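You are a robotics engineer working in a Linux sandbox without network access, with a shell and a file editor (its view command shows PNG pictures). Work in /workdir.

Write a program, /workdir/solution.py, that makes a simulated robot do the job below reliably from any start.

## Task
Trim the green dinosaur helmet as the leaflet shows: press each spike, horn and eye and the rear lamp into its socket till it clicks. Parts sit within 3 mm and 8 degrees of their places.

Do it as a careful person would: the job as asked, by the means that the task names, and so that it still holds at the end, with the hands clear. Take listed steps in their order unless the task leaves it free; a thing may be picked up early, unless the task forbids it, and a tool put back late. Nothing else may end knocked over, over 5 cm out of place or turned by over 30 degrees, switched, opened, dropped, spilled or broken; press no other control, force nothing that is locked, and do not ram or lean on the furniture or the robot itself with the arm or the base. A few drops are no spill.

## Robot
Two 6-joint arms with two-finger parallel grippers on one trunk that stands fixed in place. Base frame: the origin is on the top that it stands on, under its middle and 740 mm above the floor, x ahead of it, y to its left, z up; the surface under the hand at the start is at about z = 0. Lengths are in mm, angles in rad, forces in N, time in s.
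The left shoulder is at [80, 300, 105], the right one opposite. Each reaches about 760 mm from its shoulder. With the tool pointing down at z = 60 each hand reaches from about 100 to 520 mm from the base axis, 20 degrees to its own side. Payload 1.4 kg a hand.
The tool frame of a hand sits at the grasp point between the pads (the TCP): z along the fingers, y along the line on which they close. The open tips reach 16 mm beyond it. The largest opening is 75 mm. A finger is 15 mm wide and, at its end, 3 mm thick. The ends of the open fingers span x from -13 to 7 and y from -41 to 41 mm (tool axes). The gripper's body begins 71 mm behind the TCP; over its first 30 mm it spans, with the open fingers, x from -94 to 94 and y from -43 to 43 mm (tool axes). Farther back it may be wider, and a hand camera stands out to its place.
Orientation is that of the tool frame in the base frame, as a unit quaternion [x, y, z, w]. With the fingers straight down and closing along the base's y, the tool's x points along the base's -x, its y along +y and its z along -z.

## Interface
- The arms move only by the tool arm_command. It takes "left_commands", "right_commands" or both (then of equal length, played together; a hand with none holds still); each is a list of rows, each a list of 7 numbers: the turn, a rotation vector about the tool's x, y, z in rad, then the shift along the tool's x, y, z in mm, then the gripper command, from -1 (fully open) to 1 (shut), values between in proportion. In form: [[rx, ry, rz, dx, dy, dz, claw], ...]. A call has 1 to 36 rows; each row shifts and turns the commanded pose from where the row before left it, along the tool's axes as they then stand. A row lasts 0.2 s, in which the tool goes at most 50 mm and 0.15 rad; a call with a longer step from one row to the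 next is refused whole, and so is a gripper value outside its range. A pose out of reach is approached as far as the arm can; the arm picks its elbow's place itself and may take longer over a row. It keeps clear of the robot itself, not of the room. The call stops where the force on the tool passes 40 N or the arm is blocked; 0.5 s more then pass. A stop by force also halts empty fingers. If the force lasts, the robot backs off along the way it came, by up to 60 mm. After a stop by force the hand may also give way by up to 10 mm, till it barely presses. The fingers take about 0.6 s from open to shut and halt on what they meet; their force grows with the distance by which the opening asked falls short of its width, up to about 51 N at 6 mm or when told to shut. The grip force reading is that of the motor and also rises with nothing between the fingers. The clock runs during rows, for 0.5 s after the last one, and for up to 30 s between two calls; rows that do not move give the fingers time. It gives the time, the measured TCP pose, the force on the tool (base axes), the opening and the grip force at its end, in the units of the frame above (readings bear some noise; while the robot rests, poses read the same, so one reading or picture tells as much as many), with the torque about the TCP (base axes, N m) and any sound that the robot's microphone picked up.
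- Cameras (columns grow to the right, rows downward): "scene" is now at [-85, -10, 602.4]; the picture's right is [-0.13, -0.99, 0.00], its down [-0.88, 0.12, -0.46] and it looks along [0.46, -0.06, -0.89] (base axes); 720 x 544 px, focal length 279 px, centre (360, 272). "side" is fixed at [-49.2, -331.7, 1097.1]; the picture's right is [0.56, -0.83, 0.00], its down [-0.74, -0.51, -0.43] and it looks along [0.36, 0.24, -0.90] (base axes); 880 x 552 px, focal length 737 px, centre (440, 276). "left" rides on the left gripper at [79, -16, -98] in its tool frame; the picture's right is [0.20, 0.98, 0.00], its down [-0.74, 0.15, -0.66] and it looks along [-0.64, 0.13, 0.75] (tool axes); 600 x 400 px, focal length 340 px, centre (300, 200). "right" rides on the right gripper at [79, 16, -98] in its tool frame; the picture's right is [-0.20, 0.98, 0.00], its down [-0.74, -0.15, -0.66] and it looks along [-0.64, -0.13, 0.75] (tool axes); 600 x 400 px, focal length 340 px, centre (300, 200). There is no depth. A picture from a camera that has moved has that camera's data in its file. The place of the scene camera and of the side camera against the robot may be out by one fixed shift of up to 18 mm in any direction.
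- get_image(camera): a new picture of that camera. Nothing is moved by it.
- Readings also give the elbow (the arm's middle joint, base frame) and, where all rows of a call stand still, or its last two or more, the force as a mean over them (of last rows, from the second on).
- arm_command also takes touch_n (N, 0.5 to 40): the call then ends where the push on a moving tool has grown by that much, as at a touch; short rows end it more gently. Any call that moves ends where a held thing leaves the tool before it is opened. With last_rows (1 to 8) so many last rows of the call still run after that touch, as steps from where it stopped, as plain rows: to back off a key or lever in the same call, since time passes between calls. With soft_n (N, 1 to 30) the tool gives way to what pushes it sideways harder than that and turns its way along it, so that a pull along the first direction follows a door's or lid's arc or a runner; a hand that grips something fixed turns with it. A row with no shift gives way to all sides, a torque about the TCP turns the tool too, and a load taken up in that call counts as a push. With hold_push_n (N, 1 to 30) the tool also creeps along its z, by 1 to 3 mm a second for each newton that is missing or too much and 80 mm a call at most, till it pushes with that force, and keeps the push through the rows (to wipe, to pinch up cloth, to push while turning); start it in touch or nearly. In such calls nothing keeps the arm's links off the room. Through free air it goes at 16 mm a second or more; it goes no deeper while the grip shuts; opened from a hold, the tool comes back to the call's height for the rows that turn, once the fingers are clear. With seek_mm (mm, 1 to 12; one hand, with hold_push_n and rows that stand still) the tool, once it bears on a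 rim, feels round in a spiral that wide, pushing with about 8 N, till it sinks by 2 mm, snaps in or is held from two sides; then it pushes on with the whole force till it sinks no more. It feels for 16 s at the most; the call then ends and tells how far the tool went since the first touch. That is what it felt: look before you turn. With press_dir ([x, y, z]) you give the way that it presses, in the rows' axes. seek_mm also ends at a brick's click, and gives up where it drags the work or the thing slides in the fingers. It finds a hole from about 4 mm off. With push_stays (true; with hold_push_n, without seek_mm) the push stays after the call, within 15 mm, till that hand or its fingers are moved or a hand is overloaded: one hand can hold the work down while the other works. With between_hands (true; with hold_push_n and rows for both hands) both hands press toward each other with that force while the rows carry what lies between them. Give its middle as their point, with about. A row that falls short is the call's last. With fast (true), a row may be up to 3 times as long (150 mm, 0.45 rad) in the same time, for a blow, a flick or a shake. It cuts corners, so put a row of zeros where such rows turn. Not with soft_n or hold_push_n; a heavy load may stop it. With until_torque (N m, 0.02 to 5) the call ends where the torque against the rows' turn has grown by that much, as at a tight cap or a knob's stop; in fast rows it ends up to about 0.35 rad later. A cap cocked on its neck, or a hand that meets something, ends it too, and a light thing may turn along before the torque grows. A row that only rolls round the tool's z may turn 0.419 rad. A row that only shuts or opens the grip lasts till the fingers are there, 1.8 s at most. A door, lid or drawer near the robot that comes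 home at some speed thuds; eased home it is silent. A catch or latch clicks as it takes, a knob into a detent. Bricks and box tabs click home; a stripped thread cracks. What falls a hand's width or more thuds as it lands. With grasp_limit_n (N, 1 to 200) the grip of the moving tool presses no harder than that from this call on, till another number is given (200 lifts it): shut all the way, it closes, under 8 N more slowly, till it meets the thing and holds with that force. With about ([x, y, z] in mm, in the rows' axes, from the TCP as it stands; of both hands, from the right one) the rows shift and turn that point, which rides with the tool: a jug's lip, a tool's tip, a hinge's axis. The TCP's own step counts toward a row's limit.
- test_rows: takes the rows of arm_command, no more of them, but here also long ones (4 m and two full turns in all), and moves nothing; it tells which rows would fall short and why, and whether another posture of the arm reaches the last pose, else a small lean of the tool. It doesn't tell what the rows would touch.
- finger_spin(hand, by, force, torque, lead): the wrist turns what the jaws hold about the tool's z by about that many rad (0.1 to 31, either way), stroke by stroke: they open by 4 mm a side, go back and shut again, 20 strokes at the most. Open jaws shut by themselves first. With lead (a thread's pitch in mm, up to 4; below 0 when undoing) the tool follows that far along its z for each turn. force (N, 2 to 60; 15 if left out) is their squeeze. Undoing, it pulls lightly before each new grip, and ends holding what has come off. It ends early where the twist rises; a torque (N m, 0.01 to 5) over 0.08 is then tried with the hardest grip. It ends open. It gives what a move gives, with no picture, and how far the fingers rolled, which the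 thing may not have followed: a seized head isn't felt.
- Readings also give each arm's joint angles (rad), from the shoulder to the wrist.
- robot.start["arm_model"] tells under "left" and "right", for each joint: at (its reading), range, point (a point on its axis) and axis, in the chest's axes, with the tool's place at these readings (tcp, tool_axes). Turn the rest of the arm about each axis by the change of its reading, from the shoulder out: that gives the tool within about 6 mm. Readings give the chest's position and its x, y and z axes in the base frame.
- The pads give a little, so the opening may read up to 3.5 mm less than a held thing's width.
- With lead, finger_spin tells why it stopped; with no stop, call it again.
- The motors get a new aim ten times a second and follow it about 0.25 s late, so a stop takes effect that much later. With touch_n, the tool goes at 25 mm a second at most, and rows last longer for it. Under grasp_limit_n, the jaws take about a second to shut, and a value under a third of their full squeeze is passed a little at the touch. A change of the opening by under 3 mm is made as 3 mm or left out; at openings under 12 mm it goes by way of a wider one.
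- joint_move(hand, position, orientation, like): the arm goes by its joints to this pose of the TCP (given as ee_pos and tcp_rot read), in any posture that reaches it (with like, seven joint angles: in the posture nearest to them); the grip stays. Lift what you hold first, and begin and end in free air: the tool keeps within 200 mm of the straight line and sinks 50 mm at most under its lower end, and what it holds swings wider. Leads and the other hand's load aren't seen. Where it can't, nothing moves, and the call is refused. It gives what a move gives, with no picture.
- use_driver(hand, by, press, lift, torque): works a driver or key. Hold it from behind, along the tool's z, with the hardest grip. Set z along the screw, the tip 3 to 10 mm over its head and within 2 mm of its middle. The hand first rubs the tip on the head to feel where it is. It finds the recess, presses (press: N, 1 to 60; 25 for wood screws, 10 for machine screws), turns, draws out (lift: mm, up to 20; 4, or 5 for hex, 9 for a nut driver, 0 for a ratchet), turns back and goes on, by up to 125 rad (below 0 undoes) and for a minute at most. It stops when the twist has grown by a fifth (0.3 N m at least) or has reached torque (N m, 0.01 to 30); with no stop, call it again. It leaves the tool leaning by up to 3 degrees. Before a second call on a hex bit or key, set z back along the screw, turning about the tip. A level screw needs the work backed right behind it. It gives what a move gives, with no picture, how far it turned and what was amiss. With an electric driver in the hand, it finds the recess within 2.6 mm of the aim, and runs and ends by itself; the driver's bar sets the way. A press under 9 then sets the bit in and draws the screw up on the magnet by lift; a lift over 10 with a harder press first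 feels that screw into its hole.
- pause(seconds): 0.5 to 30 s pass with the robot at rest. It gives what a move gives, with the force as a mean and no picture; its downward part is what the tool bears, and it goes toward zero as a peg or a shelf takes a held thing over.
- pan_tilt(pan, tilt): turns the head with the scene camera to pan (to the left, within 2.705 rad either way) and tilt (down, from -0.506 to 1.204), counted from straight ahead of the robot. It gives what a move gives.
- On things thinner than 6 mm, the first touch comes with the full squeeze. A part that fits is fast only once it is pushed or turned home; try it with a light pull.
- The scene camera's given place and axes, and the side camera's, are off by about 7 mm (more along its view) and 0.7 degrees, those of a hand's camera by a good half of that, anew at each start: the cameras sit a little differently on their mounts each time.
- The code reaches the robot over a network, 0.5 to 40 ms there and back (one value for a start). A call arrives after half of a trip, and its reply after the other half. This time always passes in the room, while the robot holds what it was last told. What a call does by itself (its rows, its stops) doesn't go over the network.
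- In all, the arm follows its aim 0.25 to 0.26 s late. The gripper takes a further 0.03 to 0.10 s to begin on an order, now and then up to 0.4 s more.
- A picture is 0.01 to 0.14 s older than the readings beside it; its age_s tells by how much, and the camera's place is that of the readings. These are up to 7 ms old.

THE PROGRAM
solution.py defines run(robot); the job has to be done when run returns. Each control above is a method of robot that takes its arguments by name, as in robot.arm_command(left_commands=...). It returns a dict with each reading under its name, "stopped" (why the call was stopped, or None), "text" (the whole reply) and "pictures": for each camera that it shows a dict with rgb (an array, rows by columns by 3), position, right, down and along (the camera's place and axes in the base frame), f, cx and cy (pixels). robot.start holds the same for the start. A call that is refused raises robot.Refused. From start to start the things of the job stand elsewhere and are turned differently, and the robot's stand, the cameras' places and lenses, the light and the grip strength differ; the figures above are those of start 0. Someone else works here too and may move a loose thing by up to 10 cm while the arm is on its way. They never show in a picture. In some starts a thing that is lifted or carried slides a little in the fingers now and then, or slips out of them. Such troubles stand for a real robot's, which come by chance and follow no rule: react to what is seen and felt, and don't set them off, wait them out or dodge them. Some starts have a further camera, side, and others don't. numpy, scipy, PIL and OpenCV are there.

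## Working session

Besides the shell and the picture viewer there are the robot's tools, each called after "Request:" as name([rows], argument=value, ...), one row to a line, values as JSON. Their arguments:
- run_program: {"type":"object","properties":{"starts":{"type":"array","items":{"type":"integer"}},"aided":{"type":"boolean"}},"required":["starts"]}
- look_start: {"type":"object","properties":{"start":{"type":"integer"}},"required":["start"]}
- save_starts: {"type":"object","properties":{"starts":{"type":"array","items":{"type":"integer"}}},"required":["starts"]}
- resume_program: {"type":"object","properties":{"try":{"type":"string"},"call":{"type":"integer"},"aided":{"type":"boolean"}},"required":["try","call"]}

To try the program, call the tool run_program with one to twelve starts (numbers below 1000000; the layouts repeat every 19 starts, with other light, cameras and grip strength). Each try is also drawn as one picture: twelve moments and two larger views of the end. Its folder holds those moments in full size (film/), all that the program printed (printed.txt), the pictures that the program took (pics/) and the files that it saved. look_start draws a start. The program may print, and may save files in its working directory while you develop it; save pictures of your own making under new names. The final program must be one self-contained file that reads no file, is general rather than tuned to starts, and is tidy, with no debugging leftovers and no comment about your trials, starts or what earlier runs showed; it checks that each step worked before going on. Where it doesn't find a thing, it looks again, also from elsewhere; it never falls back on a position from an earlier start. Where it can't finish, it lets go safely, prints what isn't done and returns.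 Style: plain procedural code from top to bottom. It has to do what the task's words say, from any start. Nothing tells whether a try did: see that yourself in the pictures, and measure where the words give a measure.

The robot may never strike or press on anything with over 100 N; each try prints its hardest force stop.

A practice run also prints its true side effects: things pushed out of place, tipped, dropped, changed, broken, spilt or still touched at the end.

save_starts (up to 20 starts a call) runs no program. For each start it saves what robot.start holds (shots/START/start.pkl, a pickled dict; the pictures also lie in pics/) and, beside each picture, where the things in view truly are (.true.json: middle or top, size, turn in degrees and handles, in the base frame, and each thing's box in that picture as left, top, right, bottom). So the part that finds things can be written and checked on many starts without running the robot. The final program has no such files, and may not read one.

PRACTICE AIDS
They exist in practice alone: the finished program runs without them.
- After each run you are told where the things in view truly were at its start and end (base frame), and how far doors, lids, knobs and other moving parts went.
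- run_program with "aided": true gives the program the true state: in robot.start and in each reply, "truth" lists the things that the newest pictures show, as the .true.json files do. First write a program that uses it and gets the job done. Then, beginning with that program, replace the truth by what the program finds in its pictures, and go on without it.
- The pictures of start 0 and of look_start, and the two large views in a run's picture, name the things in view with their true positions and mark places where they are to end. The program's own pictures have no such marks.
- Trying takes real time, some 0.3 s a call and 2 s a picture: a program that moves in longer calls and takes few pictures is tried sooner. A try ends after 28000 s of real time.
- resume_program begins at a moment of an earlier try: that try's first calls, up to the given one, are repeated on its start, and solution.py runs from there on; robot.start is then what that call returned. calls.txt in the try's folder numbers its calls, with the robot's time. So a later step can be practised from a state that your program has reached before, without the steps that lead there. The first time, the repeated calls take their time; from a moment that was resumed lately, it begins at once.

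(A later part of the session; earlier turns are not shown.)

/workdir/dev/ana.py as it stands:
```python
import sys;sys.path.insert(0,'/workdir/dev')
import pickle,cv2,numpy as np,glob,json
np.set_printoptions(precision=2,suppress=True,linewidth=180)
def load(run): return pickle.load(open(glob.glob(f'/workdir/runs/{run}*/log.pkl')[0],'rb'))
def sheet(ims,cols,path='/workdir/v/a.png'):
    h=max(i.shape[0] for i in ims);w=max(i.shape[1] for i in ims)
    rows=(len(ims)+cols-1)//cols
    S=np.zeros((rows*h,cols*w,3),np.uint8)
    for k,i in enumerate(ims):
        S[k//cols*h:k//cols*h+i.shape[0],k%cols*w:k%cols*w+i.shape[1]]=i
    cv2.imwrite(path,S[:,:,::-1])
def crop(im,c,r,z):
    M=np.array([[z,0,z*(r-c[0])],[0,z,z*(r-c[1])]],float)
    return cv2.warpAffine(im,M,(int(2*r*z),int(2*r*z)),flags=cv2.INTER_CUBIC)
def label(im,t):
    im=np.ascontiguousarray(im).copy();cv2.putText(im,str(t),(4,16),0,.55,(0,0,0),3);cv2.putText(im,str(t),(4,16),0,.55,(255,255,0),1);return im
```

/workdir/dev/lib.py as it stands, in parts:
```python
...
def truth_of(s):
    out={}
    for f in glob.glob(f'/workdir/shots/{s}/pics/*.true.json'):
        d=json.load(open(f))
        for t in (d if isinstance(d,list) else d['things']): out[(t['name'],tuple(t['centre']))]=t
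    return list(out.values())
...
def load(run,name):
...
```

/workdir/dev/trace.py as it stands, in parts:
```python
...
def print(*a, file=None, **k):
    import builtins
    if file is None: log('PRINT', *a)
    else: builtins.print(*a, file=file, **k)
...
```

```bash
cd /workdir; cat src/s91_parts.py
```

```text
# ---------------------------------------------------------------- finding the parts

RESTING_SPREAD = spread((0.035, 0.035, 0.14), (3.5, 3.5, 0.8))


def floor_under(cell, place):
    """Height of what a thing at that place would rest on."""
    for thing in cell.trays + [cell.jig]:
        reach = thing.shape[0].points.max(0)
        if (abs(apply(inv(thing.T), place)[:2]) < reach[:2]).all():
            return reach[2]
    return 0.0


def attitudes(cell, kind, view, pixel):
    """For each way in which a part of that kind may rest where the picture shows it, its poses."""
    groups = []
    for R in kind.rests:
        upright = abs(R[2, 2]) > 0.99
        yaws = [0.0] * 2 if upright and kind.round else np.arange(10 if upright else 20) * np.pi / 10
        height = resting(kind, R, np.zeros(3))[2] @ (0, 0, 0.4 * kind.height, 1)
        floor = floor_under(cell, on_level(view, pixel, height + 9))
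        place = on_level(view, pixel, floor + height) - height * EZ
        groups.append([resting(kind, rot(EZ, yaw) @ R, place) for yaw in yaws])
    place = on_level(view, pixel, TRAY_TOP + 0.4 * kind.height)
    for hole in np.vstack([apply(tray.T, TRAY_HOLES) for tray in cell.trays]):
        if norm((hole - place)[:2]) < 20:
            groups.append([pose(rot(EZ, yaw), hole) for yaw in np.arange(1 if kind.round else 10) * np.pi / 10])
    return groups


def weigh(cell, guess, views):
    """Fit a guess to several pictures in turn; its score tells how well it explains them."""
    scores, counts = [0.0], [1e-6]
    for view in views:
        found = fit(view, guess, cell.random, 200)
        if found.count > 15:
            miss = step_between(guess.T, found.T)
            surprise = miss @ np.linalg.solve(joint_spread(view, guess.T, guess.cov), miss)
            if found.score > 0.3:
                adopt(view, guess, found, camera=False)
            scores.append(found.score - 0.004 * surprise)
            counts.append(found.count)
    guess.score = np.average(scores, weights=counts)
    return guess


def merit(guess):
    """Above zero where a guess fits well enough; a horn's outline is the easiest to find by chance."""
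    return guess.score - (0.66 if guess.kind is HORN else 0.5)


def first_guess(cell, kind, view, T, part):
    guess, cov = body(kind.shape, T, RESTING_SPREAD, kind=kind, stands_for=part), spread((0.02, 0.02, 0.14), (5, 5, 0.8))
    found, guess.score = coarse_fit(view, guess, T, joint_spread(view, T, cov), cell.random, 100)
    guess.T = pose(rot(EZ, step_between(T, found)[2]) @ T[:3, :3], on_level(view, project(view, found[:3, 3]), T[2, 3]))
    return guess


def examine(cell, kinds, views, pixel, part=None):
    """The best guess for what shows at that pixel of the first view."""
    guesses = []
    for kind in kinds:
        for poses in attitudes(cell, kind, views[0], pixel):
            group = sorted((first_guess(cell, kind, views[0], T, part) for T in poses), key=lambda guess: -guess.score)
            guesses += [weigh(cell, guess, views) for guess in group[:2 if kind.round else 3]]
    return max(guesses, key=merit)


def presence(cell, view, tint):
    """For each pixel, how much of a small part's area round it has the tint."""
    layer = tinted(view, tint) * (1 - cv2.dilate(footprint(view, cell.leaflet), window(view, 10)))
    if tint == 'pale':
        layer *= 1 - 0.75 * np.float32(cv2.dilate(footprint(view, cell.jig), window(view, 8)))
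    return cv2.blur(cv2.blur(layer, window(view, 13).shape), window(view, 13).shape)


def leads(cell, views, tint):
    """Places where a part of that tint may be, the likeliest first, each with the view and pixel that show it."""
    found, layers = [], [presence(cell, view, tint) for view in views]
    for view, layer in zip(views, layers):
        pixels = np.argwhere((layer > 0.15) & (layer == cv2.dilate(layer, window(view, 22))))[:, ::-1]
        pixels = pixels[np.unique(pixels // 12, axis=0, return_index=True)[1]]
        for pixel in pixels[~covered(view, on_level(view, pixels, 26.0), by_parts=False)]:
            place = on_level(view, pixel, 16 + floor_under(cell, on_level(view, pixel, 34.0)))
            if (place > TABLE_SPOTS[0] - 40)[:2].all() and (place < TABLE_SPOTS[-1] + 40)[:2].all():
                found.append(Record(view=view, pixel=pixel, place=place))
    if not found:
        return []
    places, votes, weights = np.array([lead.place for lead in found]), 0.0, 0.5
    for view, layer in zip(views, layers):
        weight = ~covered(view, places + 6 * EZ, by_parts=False) / np.maximum(norm(places - view.C[:3, 3]) / 400, 1) ** 2
        votes += weight * sample(cv2.dilate(layer, window(view, 12)), project(view, places))
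        weights += weight
    return [found[k] for k in np.argsort(-votes / weights) if votes[k] > 0.1 * weights[k]]


def lost_parts(cell, tint=None):
    return [part for part in cell.parts if part.T is None and tint in (None, part.kind.tint)]


def middle_of(part):
    return apply(part.T, (0, 0, 0.4 * part.kind.height))


def accounted_for(cell, lead):
    known = [part for part in cell.parts if part.T is not None]
    return hidden(lead.view.C[:3, 3], on_level(lead.view, lead.pixel[None], 0.0), known, 3.0)[0]


def spot_parts(cell, views, patience):
    """Follow up the leads in these views until no part is missing."""
    for tint in dict.fromkeys(part.kind.tint for part in lost_parts(cell)):
        kinds, tried, found = [kind for kind in KINDS if kind.tint == tint], [], leads(cell, views, tint)
        for lead in found:
            if not lost_parts(cell, tint) or len(tried) >= patience:
                break
            if any(norm(lead.place - place) < 16 for place in tried) or accounted_for(cell, lead):
                continue
            tried.append(lead.place)
            lead = min((other for other in found if norm(other.place - lead.place) < 12),
                       key=lambda other: norm(other.place - other.view.C[:3, 3]))
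            others = [view for view in views if view is not lead.view and not covered(view, lead.place[None] + 6 * EZ)[0]]
            others.sort(key=lambda view: norm(lead.place - view.C[:3, 3]))
            guess = examine(cell, kinds, [lead.view] + others[:2], lead.pixel)
            apart = all(norm(middle_of(guess) - middle_of(part)) > 14 for part in cell.parts if part.T is not None)
            for part in [part for part in lost_parts(cell) if part.kind is guess.kind][:1]:
                if merit(guess) > 0 and apart:
                    part.T, part.cov, part.checked = guess.T, guess.cov, False
            for view in [lead.view] + others[:2]:
                view.layers.clear()


def look_at(cell, target, direction, distance):
    """A picture of that place from about that direction, by the arm on its side unless that has a poor view."""
    first, options = cell.arms[int(target[1] < cell.helmet.T[1, 3] / 2)], [(None, np.inf, None)]
    for arm in (first, other_arm(cell, first)):
        if arm.held is None and options[-1][1] > 2.6:
            park(cell, other_arm(cell, arm))
            options.append((*viewpoint(cell, arm, target, direction, distance, 18.0 if distance < 250 else 60.0), arm))
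    goal, _, arm = min(options, key=lambda option: option[1])
    if goal is None:
        raise Setback('a place is out of sight of both hands')
    travel(cell, arm, goal, opening=60.0)
    return look(cell, arm)


def search(cell, wanted, views=(), near=None):
    """Look over the table, always where the most is left unseen, until the wanted parts are found."""
    spots = TABLE_SPOTS[::3] + 24 * EZ
    reach = np.min([norm(spots - arm.base[:3, 3]) for arm in cell.arms], 0)
    unseen = (clearance(spots[:, None], 0.0, cell.fixtures) > 2) * np.clip((640 - reach) / 100, 0, 1)
    if near is not None:
        unseen *= 1 + 15 * np.exp(-(norm(spots[:, :2] - near[:2]) / 120) ** 2)
    around, fresh = norm(spots[:, None] - spots) < 110, []
    for _ in range(24):
        if all(part.T is not None for part in wanted):
            return
        for view in views:
            unseen *= np.where(covered(view, spots - 10 * EZ) | (norm(spots - view.C[:3, 3]) > 480), 1.0, 0.3)
        best = np.argmax((around @ unseen) * (unseen > 0))
        unseen[around[best]] *= 0.6
        try:
            views = [look_at(cell, spots[best], EZ + cell.random.normal(0, 0.2, 3), 290.0)]
        except Setback:
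            views, unseen = [], unseen * (norm(spots - spots[best]) > 50)
            continue
        fresh = fresh[-5:] + views
        spot_parts(cell, fresh, 4)


def inspect(cell, part):
    """Make sure of a part's attitude from two close views; if it isn't there, it is lost."""
    target, turn = middle_of(part), cell.random.uniform(0, 2 * np.pi)
    views = [look_at(cell, target, rot(EZ, turn) @ direction, 205.0) for direction in ((0.25, 0, 1), (-0.6, 0.6, 1))]
    kinds = [kind for kind in KINDS if kind.tint == part.kind.tint]
    unmoved = weigh(cell, body(part.shape, part.T, RESTING_SPREAD, kind=part.kind, stands_for=part), views)
    guess = max(examine(cell, kinds, views, project(views[0], target), part), unmoved, key=merit)
    if merit(guess) < -0.03 or guess.kind is not part.kind:
        lose(part)
        spot_parts(cell, views, 3)
        raise Setback(f'the {part.kind.name} is not where it was')
    part.T, part.cov, part.checked = guess.T, guess.cov, True
    for other in cell.parts:
        if other is not part and other.T is not None and other.socket is None and norm(middle_of(other) - target) < 80:
            other.cov = RESTING_SPREAD
            weigh(cell, other, views)


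def lose(part):
    part.T, part.last_place, part.checked = None, part.T[:3, 3], False


def check_helmet(cell):
    """Follow the helmet, with its trim, if it has been shifted or turned; gives whether it is still to be found."""
    helmet = cell.helmet
    guesses = [body(HELMET, helmet.T, spread((0.01, 0.01, 0.04), (4, 4, 1)) * doubt ** 2, stands_for=helmet)
               for doubt in (1, 3, 6, 6)]
    for direction in ((-0.3, 0, 1), (-0.6, 0.5, 1), (-0.6, -0.5, 1)):
        view = look_at(cell, helmet.T[:3, 3] + 190 * EZ, direction, 250.0)
        found = max((fit(view, guess, cell.random, 1500) for guess in guesses), key=lambda found: found.score)
        if found.score > 0.42:
            sockets = np.array([T[:3, 3] for _, T in STEPS])
            if norm(apply(found.T, sockets) - apply(helmet.T, sockets)).max() > 6:
                helmet.T = found.T
                for part in cell.parts:
                    part.T = part.T if part.socket is None else seat_of(cell, part.socket)
            return True
    return False


def survey(cell):
    """Calibrate the arms and find the fixtures, the trays' holes and all parts."""
    raise_arms(cell)
    find_fixtures(cell)
    views = [view_of(cell, shot) for shot in study_cell(cell)]
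    refit_leaflet(cell, views)
    spot_parts(cell, views, 14)
    for tray in cell.trays:
        find_holes(cell, tray, views)
    search(cell, cell.parts, views)
```

```bash
cd /workdir; cat runs/030_start48/printed.txt | head -50; head -c 9000 runs/030_start48/trace.txt | cut -c1-220
```

```text
real 648 sim 364 clicked 0
  126 #75  examine tall spike 0.66 [421.0 -22.4  18.2] ov1
  126 #75  examine tall spike 0.70 [ 339.1 -557.8   18.0] ov2
  126 #75  examine medium spike 0.75 [ 178.3 -400.9    5.9] ov3
  126 #75  examine medium spike 0.75 [252.6 143.6   6.2] ov4
  126 #75  examine small spike 0.65 [ 352.9 -362.0    5.8] ov5
  126 #75  examine small spike 0.72 [376.3 195.6   6.0] ov6
  126 #75  examine eye 0.86 [ 148.9 -276.3   10.9] ov7
  126 #75  examine eye 0.29 [ 508.1 -110.9   13.6] ov8
  126 #75  examine horn 0.52 [ 346.0 -354.8   11.0] ov9
  126 #75  examine eye 0.25 [ 258.3 -106.9   14.9] ov10
  126 #75  examine eye 0.87 [464.2  -4.2  11.0] ov11
  126 #75  examine horn 0.40 [ 254.8 -146.9   12.6] ov12
  126 #75  examine horn 0.45 [ 252.7 -194.7   12.5] ov13
  126 #75  examine eye 0.36 [24.7 40.7 11.0] ov14
  126 #75  examine horn 0.54 [ 286.3 -296.6   11.1] ov15
  126 #75  examine horn 0.42 [ 453.3 -120.9   11.0] ov16
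  126 #75  examine eye 0.24 [ 248.0 -318.5   19.6] ov17
  126 #75  examine eye 0.32 [ 488.5 -325.8   14.9] ov18
  126 #75  examine eye 0.27 [ 494.4 -108.5    9.7] ov19
  126 #75  examine horn 0.62 [ 281.5 -285.6   11.0] ov20
  126 #75  examine lamp 0.80 [170.6 194.5  11.3] ov21
  162 #79 search [  85.0 -540.0   24.0]
  162 #79  examine eye 0.49 [ 199.7 -543.8   14.9] ov22
  173 #84 search [190.0 420.0  24.0]
  173 #84  examine eye 0.57 [ 212.6 -541.7   14.9] ov23
  184 #90 search [370.0  60.0  24.0]
  184 #90  examine horn 0.92 [440.9 167.4  11.0] ov24
  184 #90  examine eye 0.47 [ 199.2 -544.3   13.5] ov25
  184 #90  examine horn 0.92 [437.0 162.1  28.9] ov26
  184 #90 SURVEY [] [2, 3]
  207 #100  examine tall spike 0.67 [ 336.5 -555.6   18.1] ov27
  207 #100 inspect tall spike [ 336.5 -555.6   18.1] tilt 1 moved [-2.6  2.2  0.0]
  207 #100 PICK tall spike right w12 p20 c0.0 ->S 0.1 [ 361.1 -202.5  139.2]
  216 #104  anchor blue 0.81/231 hand [-0.2  0.2  0.0][ 0.0 -2.4  1.6] thing  
  216 #104  anchor purple 0.69/74 hand [ 0.0 -0.0 -0.0][-0.1  0.0 -0.0] thing [-0.2  0.9  1.4][ 3.3 -2.5  0.2] ov28
  218 #106  anchor blue 0.69/236 hand [-0.1 -1.2 -0.3][-3.2 -0.4  0.3] thing  
  218 #106  anchor purple 0.64/84 hand [-0.1  0.2 -0.1][0.6 0.7 1.0] thing [ 0.0  0.2 -0.2][-0.6 -0.4 -0.7] ov29
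  221 #109   settle 3 0.9
  223 #112  held 0.72/51 w11.2 change [ 0.1 -0.6 -0.0][ 1.7 -0.4 -1.7] vs plan [ 0.1 -0.6 -0.0][ 2.4 -0.4 -1.4] ov30
  223 #112 DELIVER tall spike right w12 p20 c0.0 ->S 0.1 [ 361.1 -202.5  139.2]
  228 #116  anchor green 0.22/212 hand [0.0 0.0 0.0][0.0 0.0 0.0] thing  ov31
  228 #116  held 0.76/52 w11.2 change [-0.1 -0.4  0.2][ 0.1  0.0 -0.2] vs plan [-0.1 -1.0  0.2][ 2.4 -0.4 -1.5] ov32
  228 #116   watch 3.0
  236 #120  anchor green 0.21/217 hand [0.0 0.0 0.0][0.0 0.0 0.0] thing  ov33
  236 #120  held 0.77/51 w11.2 change [-0.2  0.1  0.1][-0.1  0.0  0.1] vs plan [-0.2 -0.9  0.3][ 2.3 -0.4 -1.4] ov34
  236 #121  anchor green 0.26/200 hand [0.0 0.0 0.0][0.0 0.0 0.0] thing  ov35
  236 #121 SETBACK the hole is not to be seen
  236 #121   DRAWOUT
  240 #126 PRINT Trying again: the hole is not to be seen
  240 #126 DELIVER tall spike right w12 p20 c0.0 ->S 2.9 [ 361.1 -202.5  139.2]
  248 #131  anchor green 0.22/217 hand [0.0 0.0 0.0][0.0 0.0 0.0] thing  ov36
  248 #131  held 0.76/50 w10.9 change [-0.2  0.2 -0.0][-0.1  0.0  0.1] vs plan [-0.4 -0.7  0.3][ 2.3 -0.4 -1.3] ov37
  248 #131   watch 3.2
  256 #134  anchor green 0.20/222 hand [0.0 0.0 0.0][0.0 0.0 0.0] thing  ov38
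  256 #134  held 0.77/50 w10.9 change [-0.1  0.1 -0.0][ 0.0  0.0 -0.0] vs plan [-0.5 -0.6  0.3][ 2.3 -0.3 -1.3] ov39
  256 #135  anchor green 0.21/228 hand [0.0 0.0 0.0][0.0 0.0 0.0] thing  ov40
  256 #135 SETBACK the hole is not to be seen
  256 #135   DRAWOUT
  260 #140 PRINT Trying again: the hole is not to be seen
  260 #140 DELIVER tall spike right w12 p20 c0.0 ->H 3.0 [341.0  58.0  18.0]
  276 #145  anchor blue 0.73/233 hand [-1.3 -0.8 -2.2][9.2 3.1 1.7] thing  
  276 #145  held 0.72/50 w10.9 change [ 0.3 -0.2 -0.2][-0.2  0.1  0.1] vs plan [-0.2 -0.8  0.1][ 2.1 -0.3 -1.2] ov41
  276 #145   watch 2.3
  282 #148  anchor blue 0.73/233 hand [-0.1  0.0 -0.1][0.1 0.2 0.0] thing  
  282 #148  held 0.72/51 w10.9 change [-0.1  0.1 -0.0][-0.0  0.0  0.0] vs plan [-0.3 -0.8  0.1][ 2.1 -0.2 -1.2] ov42
  282 #149  anchor blue 0.71/143 hand [ 0.3  0.4 -0.4][ 4.7 10.0 -2.6] thing  
  282 #149  second 0.00/0 [0.0 0.0 0.0][0.0 0.0 0.0] ov43
  283 #151  anchor blue 0.70/240 hand [-0.2  0.1 -0.2][-0.0  0.0 -0.1] thing  
  283 #151  held 0.71/48 w10.9 change [ 0.3  0.1 -0.1][ 0.1  0.0 -0.1] vs plan [-0.0 -0.7  0.1][ 2.2 -0.2 -1.3] ov44
  283 #152  anchor blue 0.68/163 hand [-0.1  0.3 -0.1][ 1.2  0.4 -0.2] thing  
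  283 #152  second 0.62/14 [ 0.3 -0.3  0.1][ 0.1 -0.1  0.1] ov45
  287 #156   settle 4 1.4
  289 #158   push F -0.2 side 1.3 depth -8.1 side 3.5 turn 0.5 w10.9 
  289 #159  anchor blue 0.69/237 hand [-0.1 -0.0  0.2][-2.3  2.3  0.7] thing  
  289 #159  held 0.71/43 w10.9 change [-0.2  0.4 -0.1][-0.3 -0.1  0.8] vs plan [-0.2 -0.2 -0.1][ 1.9 -0.4 -0.5] ov46
  289 #160  anchor blue 0.65/137 hand [-0.3 -0.1  0.0][-0.5  0.7 -0.4] thing  
  289 #160  second 0.57/14 [ 0.3 -0.2 -0.3][ 0.4 -1.1  0.8] ov47
  289 #160   TAP from [-0.0 -0.0  4.0] read [-2.6 -0.9 -8.3] seen [-1.3  2.2 -8.4] -
  291 #161   push F 6.8 side 0.9 depth -2.6 side 2.5 turn 0.3 w10.9 
  291 #162  anchor blue 0.68/239 hand [-0.0  0.1 -0.0][-0.6  1.5  1.2] thing  
  291 #162  held 0.69/43 w10.9 change [0.0 0.0 0.1][ 0.1  0.0 -0.3] vs plan [-0.2 -0.2  0.0][ 2.0 -0.3 -0.7] ov48
  291 #163  anchor blue 0.67/137 hand [-0.1  0.1  0.0][ 0.4  0.9 -0.5] thing  
  291 #163  second 0.00/0 [0.0 0.0 0.0][0.0 0.0 0.0] ov49
  291 #163   more from [ 0.5 -0.1  3.3] read [ -2.6   1.4 -11.6] seen [ -1.9   2.8 -10.2] -
  291 #163   OPEN tip 8.6 
  301 #168 PICK tall spike right w12 p35 c0.1 ->S 0.5 [ 361.1 -202.5  139.2]
  304 #172  anchor blue 0.70/224 hand [-0.8 -1.0 -1.8][6.4 3.3 1.3] thing  
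  304 #172  anchor purple 0.75/78 hand [-0.0 -0.0 -0.0][-0.0  0.1 -0.1] thing [-0.8  0.9  6.9][ 0.8 -0.7  0.4] ov50
  307 #174  anchor blue 0.71/215 hand [-0.4 -0.1 -0.4][0.4 1.9 0.1] thing  
  307 #174  anchor purple 0.70/91 hand [ 0.1 -0.0  0.1][ 0.4 -0.3 -0.4] thing [-0.1 -0.0 -0.1][-0.8  0.2  0.6] ov51
  310 #177   settle 3 0.9
  312 #180  held 0.68/54 w11.2 change [-0.2 -0.6  0.1][-0.2  0.2 -0.8] vs plan [-0.2 -0.7  0.1][-0.6  0.2 -1.6] ov52
  312 #180 DELIVER tall spike right w12 p35 c0.1 ->S 2.2 [ 361.1 -202.5  139.2]
  318 #184  anchor green 0.25/185 hand [0.0 0.0 0.0][0.0 0.0 0.0] thing  ov53
  318 #184  held 0.71/51 w11.2 change [-0.6 -0.2  0.2][-0.4 -0.3  0.8] vs plan [-0.8 -1.0  0.3][-0.9 -0.0 -0.8] ov54
  318 #184   watch 2.8
  324 #187  anchor green 0.24/185 hand [0.0 0.0 0.0][0.0 0.0 0.0] thing  ov55
  324 #187  held 0.70/51 w11.2 change [-0.0  0.4  0.1][ 0.1 -0.0 -0.1] vs plan [-0.8 -0.6  0.4][-0.8 -0.1 -0.9] ov56
  324 #188  anchor green 0.15/318 hand [0.0 0.0 0.0][0.0 0.0 0.0] thing  ov57
  324 #188 SETBACK the hole is not to be seen
  324 #188   DRAWOUT
  329 #193 PRINT Trying again: the hole is not to be seen
  341 #205 CHECK False 0.27 [0.0 0.0 0.0][0.0 0.0 0.0]
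  341 #205 PRINT The helmet is not to be found upright.
  341 #205 SETDOWN
  354 #210   OPEN tip 7.2 
  364 #216 PRINT Not fitted: tall spike, tall spike, medium spike, medium spike, small spike, small spike, horn, horn, eye, eye, lamp
```

View /workdir/runs/030_start48/film.png

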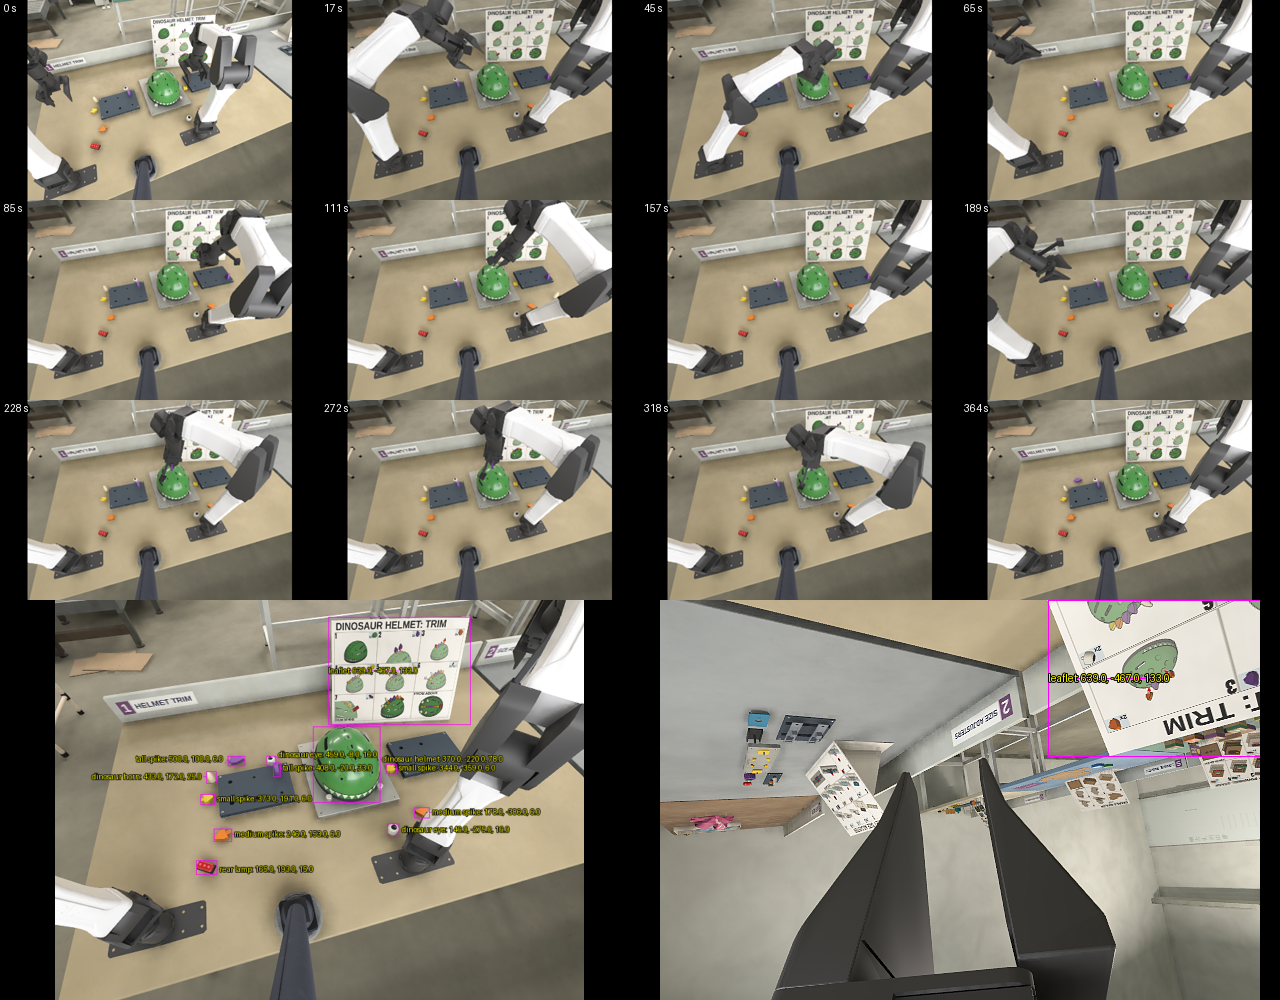

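```bash
cd /workdir; cat dev/lib.py; cat src/s8_calibrate.py src/s7_match.py
```

```text
import glob,sys,pickle,json,time
for _f in sorted(glob.glob('/workdir/src/s[0-9]*.py')):
    exec(compile(open(_f).read(),_f,'exec'))
np.set_printoptions(precision=2,suppress=True,linewidth=200)
def truth_of(s):
    out={}
    for f in glob.glob(f'/workdir/shots/{s}/pics/*.true.json'):
        d=json.load(open(f))
        for t in (d if isinstance(d,list) else d['things']): out[(t['name'],tuple(t['centre']))]=t
    return list(out.values())
KIND={'tall spike':TALL,'medium spike':MEDIUM,'small spike':SMALL,'dinosaur horn':HORN,'dinosaur eye':EYE,'rear lamp':LAMP}
def upgrade(cell):
    for t in cell.parts+cell.fixtures: t.pad=0.0; t.misses=0; t.given_up=[]
    cell.fixtures[3].shape=ROBOT_STAND
    for a in cell.arms:
        if not hasattr(a,'refused'): a.refused=np.zeros((0,6)); a.aim_is_sure=True
def load(run,name):
    cell=pickle.load(open(f'/workdir/runs/{run.replace("_","_start")}/{name}.pkl','rb'))
    K={k.name:k for k in KINDS}
    for p in cell.parts+cell.sockets: p.kind=K[p.kind.name]
    upgrade(cell)
    for k in KINDS:
        if k.grips is None: k.grips=grips_of(k)
    return cell


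# ---------------------------------------------------------------- calibration
# Every sight of the helmet or a tray ties an arm's readings to where its camera truly was; every sight of the
# fingers ties the camera to the hand.

JOINT_PLAY = 0.002


def camera_slopes(arm, q):
    """Camera poses at these readings, and how they move with the arm's errors."""
    nudge = np.r_[[0 * ERRORS_SPREAD], np.diag(ERRORS_SPREAD * 1e-3)]
    poses = camera_pose(arm.side, q[..., None, :] + nudge[:, :1] * 0, arm.errors + nudge)
    slopes = step_between(poses[..., :1, :, :], poses[..., 1:, :, :]) / (ERRORS_SPREAD[:, None] * 1e-3)
    return poses[..., 0, :, :], np.swapaxes(slopes, -1, -2)


def play_spread(slopes):
    """What no calibration foretells about a camera's pose."""
    return JOINT_PLAY ** 2 * slopes[..., :6] @ np.swapaxes(slopes[..., :6], -1, -2) + spread(0.001, 0.4)


def calibrate(cell, rounds=2):
    """Fit both arms' errors and the poses of the helmet and the trays to all sights so far."""
    things, count = [cell.helmet] + cell.trays, len(ERRORS_SPREAD)
    arm_slots = [slice(count * a, count * (a + 1)) for a in range(2)]
    slots = {id(thing): slice(2 * count + 6 * t, 2 * count + 6 * t + 6) for t, thing in enumerate(things)}
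    for _ in range(rounds):
        told = block_diag(*[np.diag(ERRORS_SPREAD ** -2)] * 2, *[np.linalg.inv(thing.first_cov) for thing in things])
        pull = told @ np.concatenate([ERRORS_USUAL - arm.errors for arm in cell.arms]
                                     + [step_between(thing.T, thing.first_T) for thing in things])
        for arm, arm_slot in zip(cell.arms, arm_slots):
            poses, slopes = camera_slopes(arm, np.array([sight.q for sight in arm.sights]).reshape(-1, 6))
            for sight, C, slope in zip(arm.sights, poses, slopes):
                moves = np.zeros((6, len(told)))
                if sight.thing is None:
                    C, T, play = camera_mount(arm.side, arm.errors), np.eye(4), spread(0.001, 0.2)
                    slope = np.eye(count)[6:12]
                else:
                    T, play = sight.thing.T, play_spread(slope)
                    moves[:, slots[id(sight.thing)]] = -np.eye(6)
                reach, miss = lever(T[:3, 3] - C[:3, 3]), step_between(C @ sight.seen, T)
                moves[:, arm_slot] = reach @ slope
                weight = np.linalg.solve(np.eye(6) + sight.told @ reach @ play @ reach.T, sight.told)
                sight.misfit, new = miss @ weight @ miss, sight.misfit is None
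                weight = weight if new else weight / (1 + sight.misfit / 20)
                told += moves.T @ weight @ moves
                pull += moves.T @ weight @ miss
        step, cov = np.linalg.solve(told, pull), np.linalg.inv(told)
        anchor = slots[id(cell.helmet)]
        cov = cov - cov[:, anchor] @ np.linalg.solve(cov[anchor, anchor] + spread(0.002, 1.0), cov[anchor])
        for arm, slot in zip(cell.arms, arm_slots):
            arm.errors, arm.errors_cov = arm.errors + step[slot], cov[slot, slot]
            arm.base = calibrated_base(arm.side, arm.errors)
        for thing in things:
            slot = slots[id(thing)]
            thing.T, thing.cov = nudged(thing.T, step[slot]), cov[slot, slot]


# ---------------------------------------------------------------- matching outlines to a picture
# Each paint has a mix of red, green and blue in which it is brighter than what surrounds it, and the step in
# that mix that makes a fair edge. Cream is so near to the table's colour that a step either way counts; so is
# white in the shade of a hand.

PAINTS = {'purple': ((0.3, -1.2, 0.8), 12), 'orange': ((1.0, -0.4, -0.9), 14), 'yellow': ((0.4, 0.6, -1.5), 14),
          'red': ((1.0, -1.2, -0.1), 12), 'white': ((-0.3, 0.0, 1.0), 7), 'black': ((-0.5, -0.4, -0.1), 12),
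          'cream': ((0.4, 0.4, 0.2), 4), 'green': ((-0.9, 1.0, -0.1), 7), 'socket': ((0.5, -1.0, 0.5), 8),
          'vent': ((0.5, -1.0, 0.5), 8), 'blue': ((-1.0, 0.0, 0.8), 7), 'hole': ((0.0, -0.4, -0.6), 7),
          'paper': ((0.2, 0.2, 0.6), 10)}


def paint_drop(view, paint, pixels, normals, reach):
    """How much a paint's mix drops across each pixel, in units of a fair edge."""
    if (paint, reach) not in view.layers:
        mix, fair = PAINTS[paint]
        layer = np.float32(view.rgb) @ np.float32(mix) / fair
        view.layers[paint, reach] = cv2.GaussianBlur(layer, (0, 0), 0.2 + 0.5 * reach)
    layer = view.layers[paint, reach]
    return sample(layer, pixels - reach * normals) - sample(layer, pixels + reach * normals)


def edge_steps(view, paints, pixels, normals, reach):
    """How clear an edge of its paint the picture has at each pixel."""
    steps = np.zeros(pixels.shape[:-1], np.float32)
    for paint in set(paints):
        where = pixels[..., paints == paint, :], normals[paints == paint], reach
        step = paint_drop(view, paint, *where)
        if paint == 'cream' or paint == 'white' and view.shaded:
            step = np.maximum(step, abs(paint_drop(view, 'cream', *where)) * (1.0 if paint == 'cream' else 0.6))
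        steps[..., paints == paint] = step
    return steps


def outline(view, thing, T, spacing):
    """Points of a thing's visible outline, their outward directions in the picture and their paints."""
    eye = apply(inv(T), view.C[:3, 3])
    points, planes, paints = [np.zeros((0, 3))], [np.zeros((0, 3))], []
    for piece in thing.shape:
        if piece.paint is None or piece.facing is not None and unit(eye - piece.points[0]) @ piece.facing < 0.35:
            continue
        edges = piece.edges
        if piece.facing is None:
            edges = edges[(piece.faces @ np.append(eye, 1)).prod(1) < 0]
        a, b = edges[:, 0] - eye, edges[:, 1] - eye
        along = np.r_[0, np.cumsum(norm(unit(a) - unit(b))) * view.f]
        count = int(along[-1] / spacing) + 4 if len(edges) else 0
        edge, share = np.divmod(np.interp((np.arange(count) + 0.5) / max(count, 1) * along[-1], along, range(len(along))), 1)
        a, b = a[edge.astype(int)], b[edge.astype(int)]
        found, plane = eye + a + share[:, None] * (b - a), np.cross(a, b)
        plane *= np.sign(plane @ (eye - piece.points.mean(0)))[:, None]
        keep = np.ones(count, bool)
        for other in solids(thing.shape) if piece.facing is None else []:
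            if other is not piece:
                keep &= ~hidden(eye, found, [body([other], np.eye(4))], 0.3, 0.5, beyond=other.paint == piece.paint)
        points.append(found[keep])
        planes.append(plane[keep])
        paints += [piece.paint] * keep.sum()
    points, paints = apply(T, np.vstack(points)), np.array(paints, str)
    normals = unit((np.vstack(planes) @ T[:3, :3].T @ view.C[:3, :3])[:, :2])
    keep = ~covered(view, points, getattr(thing, 'stands_for', thing))
    outlines = [outline(view, part, T @ part.socket.T, spacing) for part in getattr(thing, 'trim', ())]
    return [np.concatenate(all_of) for all_of in zip((points[keep], normals[keep], paints[keep]), *outlines)]


def pixel_slopes(view, T, points):
    """How the points' pixels move with a step of the thing's pose."""
    local = apply(inv(view.C), points)
    lens = np.concatenate([np.broadcast_to(np.eye(2), (len(points), 2, 2)), -local[:, :2, None] / local[:, 2:, None]], 2)
    moves = np.concatenate([-skew(points - T[:3, 3]), np.broadcast_to(np.eye(3), (len(points), 3, 3))], 2)
    return view.f / local[:, 2:, None] * lens @ view.C[:3, :3].T @ moves


def support(steps):
    return steps / (1 + abs(steps))


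def coarse_fit(view, thing, T, cov, random, samples):
    """Search the poses that the covariance allows, from coarse to fine; gives the best and its score."""
    points, normals, paints = outline(view, thing, T, 5.0)
    if len(points) < 8:
        return T, -1.0
    few = random.permutation(len(points))[:160]
    points, normals, paints = points[few], normals[few], paints[few]
    pixels, slopes = project(view, points), pixel_slopes(view, T, points) @ np.linalg.cholesky(cov)
    middle, shape = np.zeros(6), np.eye(6)
    for _ in range(6):
        blur = np.sqrt(((np.einsum('ni,nij->nj', normals, slopes) @ shape) ** 2).sum(1).mean())
        tries = middle + np.r_[[np.zeros(6)], random.normal(0, 1.2, (samples, 6))] @ shape.T
        moved = pixels + (tries @ slopes.reshape(-1, 6).T).reshape(len(tries), -1, 2)
        steps = edge_steps(view, paints, moved, normals, 2 if blur < 6 else 4 if blur < 14 else 8)
        scores = (support(steps / 2) * in_picture(view, moved, 0)).mean(1) - 0.004 * (tries ** 2).sum(1)
        best = tries[np.argsort(-scores)[:max(samples // 25, 10)]]
        middle, shape = best[:3].mean(0), np.linalg.cholesky(np.cov(best.T) + 0.15 * shape @ shape.T)
        if blur < 2.0:
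            break
    return nudged(T, np.linalg.cholesky(cov) @ best[0]), scores.max()


def nearest_edges(view, points, normals, paints, reach):
    """How many pixels outward of each point the picture has its edge, and how clear that is."""
    offsets = np.arange(-reach - 1, reach + 1.1, 0.5)
    pixels = project(view, points) + offsets[:, None, None] * normals
    beside = np.array([-1, 0, 1])[:, None, None, None] * normals[:, ::-1] * (1.2, -1.2)
    steps = edge_steps(view, paints, pixels + beside, normals, 1).mean(0)
    before, here, after = steps[:-2], steps[1:-1], steps[2:]
    liking = support(here) * ((here >= before) & (here > after)) * np.exp(-0.5 * (offsets[1:-1, None] / reach) ** 2)
    at = liking.argmax(0), np.arange(len(points))
    bend = np.minimum(before[at] - 2 * here[at] + after[at], -1e-6)
    misses = offsets[1:-1][at[0]] + 0.25 * np.clip((before[at] - after[at]) / bend, -2, 2)
    return misses, np.where(liking[at] > 0, support(here[at]), 0)


def fine_fit(view, thing, T, expected, cov):
    """Pull the outline onto the nearest edges; gives the pose, what the edges tell of it and how well they fit.

    Blur and shading make each paint look a little larger or smaller than it is, which must not count as depth.
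    """
    for turn, reach in enumerate((4.0, 3.0, 2.5, 2.0, 1.5, 1.5)):
        if turn % 2 == 0:
            points, normals, paints = outline(view, thing, T, 3.0)
            local = apply(inv(T), points)
        if len(points) < 12:
            return Record(T=expected, told=np.zeros((6, 6)), score=0.0, count=0)
        points = apply(T, local)
        blur = np.hypot(0.45, 0.2 * view.f / norm(points - view.C[:3, 3]))
        misses, strength = nearest_edges(view, points, normals, paints, reach)
        weights = (strength / blur) ** 2 / (1 + (misses / (0.8 * reach * blur)) ** 2) * min(1.0, 150 / len(points))
        slopes = np.einsum('ni,nij->nj', normals, pixel_slopes(view, T, points))
        weighted = slopes * weights[:, None]
        for same in paints == np.unique(paints)[:, None]:
            shares = weights[same] / (weights[same].sum() + 0.4 ** -2)
            misses[same] -= shares @ misses[same]
            weighted[same] -= np.outer(shares, weighted[same].sum(0))
        told, prior = weighted.T @ slopes, np.linalg.inv(cov)
        pull = slopes.T @ (weights * misses) + prior @ step_between(T, expected)
        T = nudged(T, np.linalg.solve(told + prior, pull))
    return Record(T=T, told=told, score=(strength * np.exp(-0.125 * (misses / blur) ** 2)).mean(), count=len(points))


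def joint_spread(view, T, cov):
    arm = lever(T[:3, 3] - view.C[:3, 3])
    return cov + arm @ view.cov @ arm.T


def fit(view, thing, random, samples=300):
    """Where the picture shows a thing, taking the camera's pose as right."""
    cov = joint_spread(view, thing.T, thing.cov)
    rough = coarse_fit(view, thing, thing.T, cov, random, samples)[0]
    return fine_fit(view, thing, rough, thing.T, cov)


def adopt(view, thing, found, camera=True):
    """Share what a fit found between the thing's pose and the camera's, by how unsure each was."""
    arm, cov = lever(thing.T[:3, 3] - view.C[:3, 3]), joint_spread(view, thing.T, thing.cov)
    gain = np.linalg.solve(np.eye(6) + found.told @ cov, found.told)
    thing.T = nudged(thing.T, thing.cov @ np.linalg.solve(cov, step_between(thing.T, found.T)))
    thing.cov = thing.cov - thing.cov @ gain @ thing.cov
    if camera:
        view.C = thing.T @ inv(found.T) @ view.C
        view.cov = view.cov - view.cov @ arm.T @ gain @ arm @ view.cov
```

```bash
cd /workdir; cat > /tmp/a.py <<'E'
import sys; sys.path.insert(0,'dev')
from lib import *
cell=load('030_48','survey')
np.set_printoptions(precision=3,suppress=True)
print(cell.helmet.T, cell.helmet.first_T)
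for t in cell.trays: print(t.T[:3,3], np.degrees(np.arctan2(t.T[1,0],t.T[0,0])), t.first_T[:3,3], np.degrees(np.arctan2(t.first_T[1,0],t.first_T[0,0])))
for a in cell.arms:
    print(a.name,[( 'H' if s.thing is cell.helmet else 'f' if s.thing is None else 't', None if s.misfit is None else round(float(s.misfit),1)) for s in a.sights])
print(truth_of(10))
E
OMP_NUM_THREADS=1 python /tmp/a.py | cut -c1-1500; ls runs/030_start48/pics | head -50
```

```text
[[   0.88     0.474    0.     384.195]
 [  -0.474    0.88     0.    -214.955]
 [   0.       0.       1.       0.   ]
 [   0.       0.       0.       1.   ]] [[   0.88     0.474    0.     384.195]
 [  -0.474    0.88     0.    -214.955]
 [   0.      -0.       1.       0.   ]
 [   0.       0.       0.       1.   ]]
[378.455  57.083  -0.008] -1.4025196109858227 [379.105  49.918   0.   ] 0.26311973944774725
[ 376.494 -487.83    -0.03 ] 0.7599941214719592 [ 380.823 -486.193    0.   ] 0.017117617844722037
left [('f', 1.3), ('f', 0.6), ('f', 0.1), ('f', 0.1), ('f', 0.1), ('t', 0.0), ('f', 0.1), ('f', 0.1)]
right [('f', 0.5), ('f', 0.6), ('f', 0.6), ('f', 0.1), ('f', 0.4), ('f', 0.4), ('f', 0.3), ('f', 0.2), ('t', 1.2), ('f', 0.2), ('t', 0.8)]
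[{'name': 'small spike', 'centre': [373.0, 191.0, 6.0], 'size': [12.0, 28.0, 37.0], 'yaw': -41.0, 'tilt': 90, 'foot_top_z': [0.0, 12.0], 'box': [103, 0, 137, 12]}, {'name': 'tall spike', 'centre': [408.0, -20.0, 33.0], 'size': [12.0, 28.0, 52.0], 'yaw': -90.0, 'tilt': 0, 'foot_top_z': [7.0, 59.0]}, {'name': 'tall spike', 'centre': [333.0, -560.0, 33.0], 'size': [12.0, 28.0, 52.0], 'yaw': -90.0, 'tilt': 0, 'foot_top_z': [7.0, 59.0]}, {'name': 'medium spike', 'centre': [246.0, 153.0, 6.0], 'size': [12.0, 28.0, 44.0], 'yaw': 33.0, 'tilt': 90, 'foot_top_z': [0.0, 12.0]}, {'name': 'small spike', 'centre': [344.0, -359.0, 6.0], 'size': [12.0, 28.0, 37.0], 'yaw': 169.0, 'tilt': 90, 'foot_top_z': [0.0, 12.0]}, {'name': 'dinosaur horn', 'centre': [433.0, 172.0, 25.0], 'size': [19.0, 19.0, 50.0], 'yaw': 27.0, 'tilt': 0, 'foot_top_z': [0.0, 50.0], 'box': [51, 65, 106, 115]}, {'name': 'dinosaur horn', 'centre': [199.0, -541.0, 25.0], 'size': [19.0, 19.0, 50.0], 'yaw': -168.0, 'tilt': 0, 'foot_top_z': [0.0, 50.0]}, {'name': 'dinosaur eye', 'centre': [459.0, -8.0, 16.0], 'size': [27.0, 27.0, 31.0], 'yaw': -28.0, 'tilt': 0, 'foot_top_z': [0.0, 31.0]}, {'name': 'dinosaur eye', 'centre': [146.0, -279.0, 16.0], 'size': [27.0, 27.0, 31.0], 'yaw': 39.0, 'tilt': 0, 'foot_top_z': [0.0, 31.0]}, {'name': 'rear lamp', 'centre': [165.0, 193.0, 15.0], 'size': [42.0, 22.0, 29.0], 'yaw': 59.0, 'tilt': 0, 'foot_top_z': [0.0, 29.0]}, {'name': 'dinosaur helmet', 'centre': [370.0, -220.0, 78.0], 'size': [191
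000_left.json
000_left.png
000_right.json
000_right.png
000_scene.json
000_scene.png
000_side.json
000_side.png
007_scene.json
007_scene.png
011_left.json
011_left.png
014_left.json
014_left.png
018_left.json
018_left.png
023_left.json
023_left.png
026_left.json
026_left.png
031_left.json
031_left.png
035_left.json
035_left.png
038_left.json
038_left.png
042_left.json
042_left.png
045_left.json
045_left.png
049_left.json
049_left.png
055_right.json
055_right.png
058_right.json
058_right.png
062_right.json
062_right.png
069_right.json
069_right.png
074_right.json
074_right.png
078_right.json
078_right.png
081_right.json
081_right.png
085_right.json
085_right.png
088_right.json
088_right.png
```

```bash
cd /workdir; ls dev; cat dev/trace.py | head -120; cat dev/pics.py | head -40
```

```text
ana.py
ba1.py
ba2.pkl
ba2.py
ba3.pkl
ba3.py
build.sh
c1.py
c2.py
c3.pkl
c3.py
c4.py
c5.py
clr.py
col.py
col2.py
d1.py
d2.py
d3.py
d4.py
e1.py
e10.py
e11.py
e12.py
e13.py
e14.py
e15.py
ed.py
exp.py
exp1.py
exp2.py
exp3.py
exp4.py
exp5.py
exp6.py
exp7.py
exp8.py
exp9.py
f1.py
f2.py
f3.py
f4.py
f5.py
fing.py
g1.py
g2.py
g3.py
geo1.py
k1.py
k10.py
k11.py
k12.py
k13.py
k14.py
k2.py
k3.py
k4.py
k5.py
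k6.py
k7.py
k8.py
k9.py
kin.py
l1.py
l2.py
l3.py
lib.py
m1.py
ov.py
p1.py
p2.py
p3.py
p4.py
pics.py
plan1.py
plan2.py
plan3.py
plan4.py
probe.py
q1.py
r1.py
replay.py
res.py
s1.py
s2.py
self1.py
self2.py
self3.py
self4.py
shapefit.py
sm.py
sn.py
spy.py
t1.py
t2.py
t3.py
tr.sh
trace.py
undef.py
unw.py
vis.py
w1.py
why.py
xmove.py
xutil.py


import pickle, time, sys, traceback, os
np.set_printoptions(precision=1, suppress=True, linewidth=220, floatmode='fixed')
G_ = globals(); TR = Record(now=0.0, n=0, sends=[], cell=None, truth={}, t0=time.time(), last=None, fit=None, calls=0)
os.makedirs('ov', exist_ok=True); LOG = open('trace.txt', 'w')
def log(*a): print(f'{TR.now:5.0f} #{TR.calls}', *a, file=LOG, flush=True)
class Spy:
    def __init__(s, r): s.r = r; s.Refused = r.Refused; s.start = r.start
    def __getattr__(s, n):
        def f(**k):
            r = getattr(s.r, n)(**k); TR.calls += 1
            if 'time' in r: TR.now = r['time']; TR.last = r
            if r.get('truth'): TR.truth = r['truth']
            if 'heard' in r.get('text', ''): log('HEARD', [l for l in r['text'].split('\n') if 'heard' in l])
            if 'short: row' in r.get('text', ''): log('SHORT', r['text'][r['text'].rfind('(row'):][:80])
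            if r.get('stopped'): log('STOP', r['stopped'])
            return r
        return f
def wrap(name):
    def deco(fn):
        old = G_[name]; G_[name] = lambda *a, **k: fn(old, *a, **k)
    return deco
def overlay(view, things, tag):
    im = np.ascontiguousarray(view.rgb).copy()
    for th, T in things:
        for u in project(view, outline(view, th, T, 4.0)[0]):
            cv2.circle(im, tuple((u * 16).astype(int)), 12, (0, 255, 255) if th.shape[0].paint in ('purple', 'black') else (255, 0, 255), -1, cv2.LINE_AA, 4)
    TR.n += 1; cv2.imwrite(f'ov/{TR.n:03d}_{tag}.jpg', im[:, :, ::-1], [1, 90]); return f'ov{TR.n}'
def dstep(s): return f'{np.degrees(s[:3])}{s[3:]}'
def snap(cell, name):
    keep = cell.robot, [a.sights for a in cell.arms], [k.grips for k in KINDS]; cell.robot = None
    for k in KINDS: k.grips = None
    try: pickle.dump(cell, open(name + '.pkl', 'wb'))
    finally:
        cell.robot = keep[0]
        for k, g in zip(KINDS, keep[2]): k.grips = g
@wrap('fit')
def _(old, *a, **k):
    TR.fit = old(*a, **k); return TR.fit
@wrap('send')
def _(old, cell, arm, aims, **k):
    q0, a0 = arm.q, arm.aim
    try: old(cell, arm, aims, **k)
    finally: TR.sends.append((TR.calls, arm.name, sys._getframe(3).f_code.co_name, sys._getframe(2).f_code.co_name, q0, a0, np.array(aims), arm.q, TR.last[arm.name + '_contact_force'], TR.last[arm.name + '_moment']))
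@wrap('survey')
def _(old, cell):
    TR.cell = cell; old(cell); snap(cell, 'survey'); log('SURVEY', [p.kind.name for p in lost_parts(cell)], [len(t.holes) for t in cell.trays])
@wrap('look_at')
def _(old, cell, target, d, dist):
    v = old(cell, target, d, dist)
    if dist > 250: log('search', target)
    return v
@wrap('inspect')
def _(old, cell, part, *a):
    T = part.T; old(cell, part, *a); log('inspect', part.kind.name, part.T[:3, 3], f'tilt {np.degrees(np.arccos(min(part.T[2, 2], 1))):.0f}', 'moved', (part.T - T)[:3, 3])
@wrap('examine')
def _(old, cell, kinds, views, pixel, part=None):
    g = old(cell, kinds, views, pixel, part); log(' examine', g.kind.name, f'{g.score:.2f}', g.T[:3, 3], overlay(views[0], [(g, g.T)], 'exam')); return g
@wrap('anchor')
def _(old, cell, arm, view, thing, least):
    T0, P0 = view.hand.T, thing.T; ok = old(cell, arm, view, thing, least); f = TR.fit
    if f.count: log(' anchor', thing.shape[0].paint, f'{f.score:.2f}/{f.count}', 'hand', dstep(step_between(T0, view.hand.T)), 'thing', dstep(step_between(P0, thing.T)) if hasattr(thing, 'kind') else '', overlay(view, [(thing, thing.T)], 'part') if hasattr(thing, 'kind') or not ok else '')
    if f.count: view.anchored = thing
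    return ok
@wrap('see_held')
def _(old, cell, arm, view):
    H = arm.in_hand
    try: old(cell, arm, view)
    finally: log(' held', f'{TR.fit.score:.2f}/{TR.fit.count} w{arm.opening:.1f}', 'change', dstep(step_between(H, arm.in_hand)), 'vs plan', dstep(step_between(inv(arm.held.kind.grips.T[arm.grip]), arm.in_hand)), overlay(view, [(t, t.T) for t in [arm.held] + ([view.anchored] if hasattr(view, 'anchored') else [])], 'held'))
def desc(p):
    g, st = p.part.kind.grips, p.station
    if st is None: return f"{p.part.kind.name} {p.arm.name} w{g.width[p.grip]:.0f} p{np.degrees(g.pitch[p.grip]):.0f} c{g.cost[p.grip]:.1f} ->X"
    return f"{p.part.kind.name} {p.arm.name} w{g.width[p.grip]:.0f} p{np.degrees(g.pitch[p.grip]):.0f} c{g.cost[p.grip]:.1f} ->{'S' if st.socket else 'H' if st.holder else 'T'} {p.cost:.1f} {p.goal[:3, 3]}"
@wrap('pick')
def _(old, cell, plan):
    snap(cell, f'c{TR.calls}'); log('PICK', desc(plan)); old(cell, plan)
@wrap('deliver')
def _(old, cell, plan):
    snap(cell, f'c{TR.calls}'); log('DELIVER', desc(plan)); old(cell, plan)
@wrap('settle')
def _(old, cell, arm, goal):
    n = TR.calls; m = old(cell, arm, goal); TR.settled = goal; log(f'  settle {TR.calls - n} {m:.1f}'); return m
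@wrap('see_landing')
def _(old, cell, arm, holder, goal, watched):
    r = peg_end(arm, goal); a = apply(inv(goal) @ TR.settled @ arm.in_hand, -PEG * EZ); l = old(cell, arm, holder, goal, watched)
    log('  TAP' if TR.tapped is not TR.settled else '  more', 'from', a, 'read', r, 'seen', l, 'W' if TR.confirmed else '-'); TR.tapped = TR.settled; return l
TR.tapped = None
@wrap('watch_pose')
def _(old, cell, arm, goal):
    w, c = old(cell, arm, goal); log('  watch', f'{c:.1f}'); return w, c
@wrap('see_peg')
def _(old, cell, arm, holder, watched, doubt=1.0):
    ad, ft = G_['adopt'], G_['fit']; got = []
    def fit_(view, thing, *a):
        f = ft(view, thing, *a)
        if thing is arm.held and a[-1] == 700: got.append((view, thing.T, f))
        return f
    G_['fit'] = fit_
    try: TR.confirmed = old(cell, arm, holder, watched, doubt)
    finally: G_['fit'] = ft
    for view, T, f in got: log(' second', f'{f.score:.2f}/{f.count}', dstep(step_between(T, f.T)), overlay(view, [(arm.held, f.T), (holder, holder.T)], 'second'))
    return TR.confirmed
@wrap('press')
def _(old, cell, arm, up, depth, force):
    if cell.clicked: return
    T = tool_pose(arm)
    try: old(cell, arm, up, depth, force)
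    finally:
        F = np.array(TR.last[arm.name + '_contact_force']); d = step_between(T, tool_pose(arm))
        log('  push', f'F {F @ up:.1f} side {norm(F - up * (F @ up)):.1f} depth {d[3:] @ up:.1f} side {norm(np.cross(d[3:], up)):.1f} turn {np.degrees(norm(d[:3])):.1f} w{arm.opening:.1f}', 'CLICK' if cell.clicked else '')
@wrap('shove')
def _(old, cell, part):
    snap(cell, f'c{TR.calls}'); T = part.T; log('SHOVE', part.kind.name, T[:3, 3]); old(cell, part); log(' shoved to', part.T[:3, 3])
@wrap('set_down')
def _(old, cell, arm):
    log('SETDOWN'); old(cell, arm)
_Setback_init = Setback.__init__
def _init(s, *a): Exception.__init__(s, *a); log('SETBACK', *a)
Setback.__init__ = _init
import sys;sys.path.insert(0,'/workdir/dev')
from ana import *
# pics.py run call1 call2 ... : the pictures taken at or after these calls
d='/workdir/runs/'+sys.argv[1].replace('_','_start')
calls=[int(l.split()[0]) for l in open(d+'/calls.txt') if 'get_image' in l]
files=sorted(glob.glob(d+'/pics/*.png'),key=lambda f:int(f.split('/')[-1].split('_')[0]))
files=[f for f in files if not f.split('/')[-1].startswith('000')]
print(len(calls),len(files))
ims=[]
for c in sys.argv[2:]:
    k=next(i for i,x in enumerate(calls) if x>=int(c))
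    ims.append(label(cv2.resize(cv2.imread(files[k])[:,:,::-1],(450,300)),str(calls[k])))
sheet(ims,3)
```

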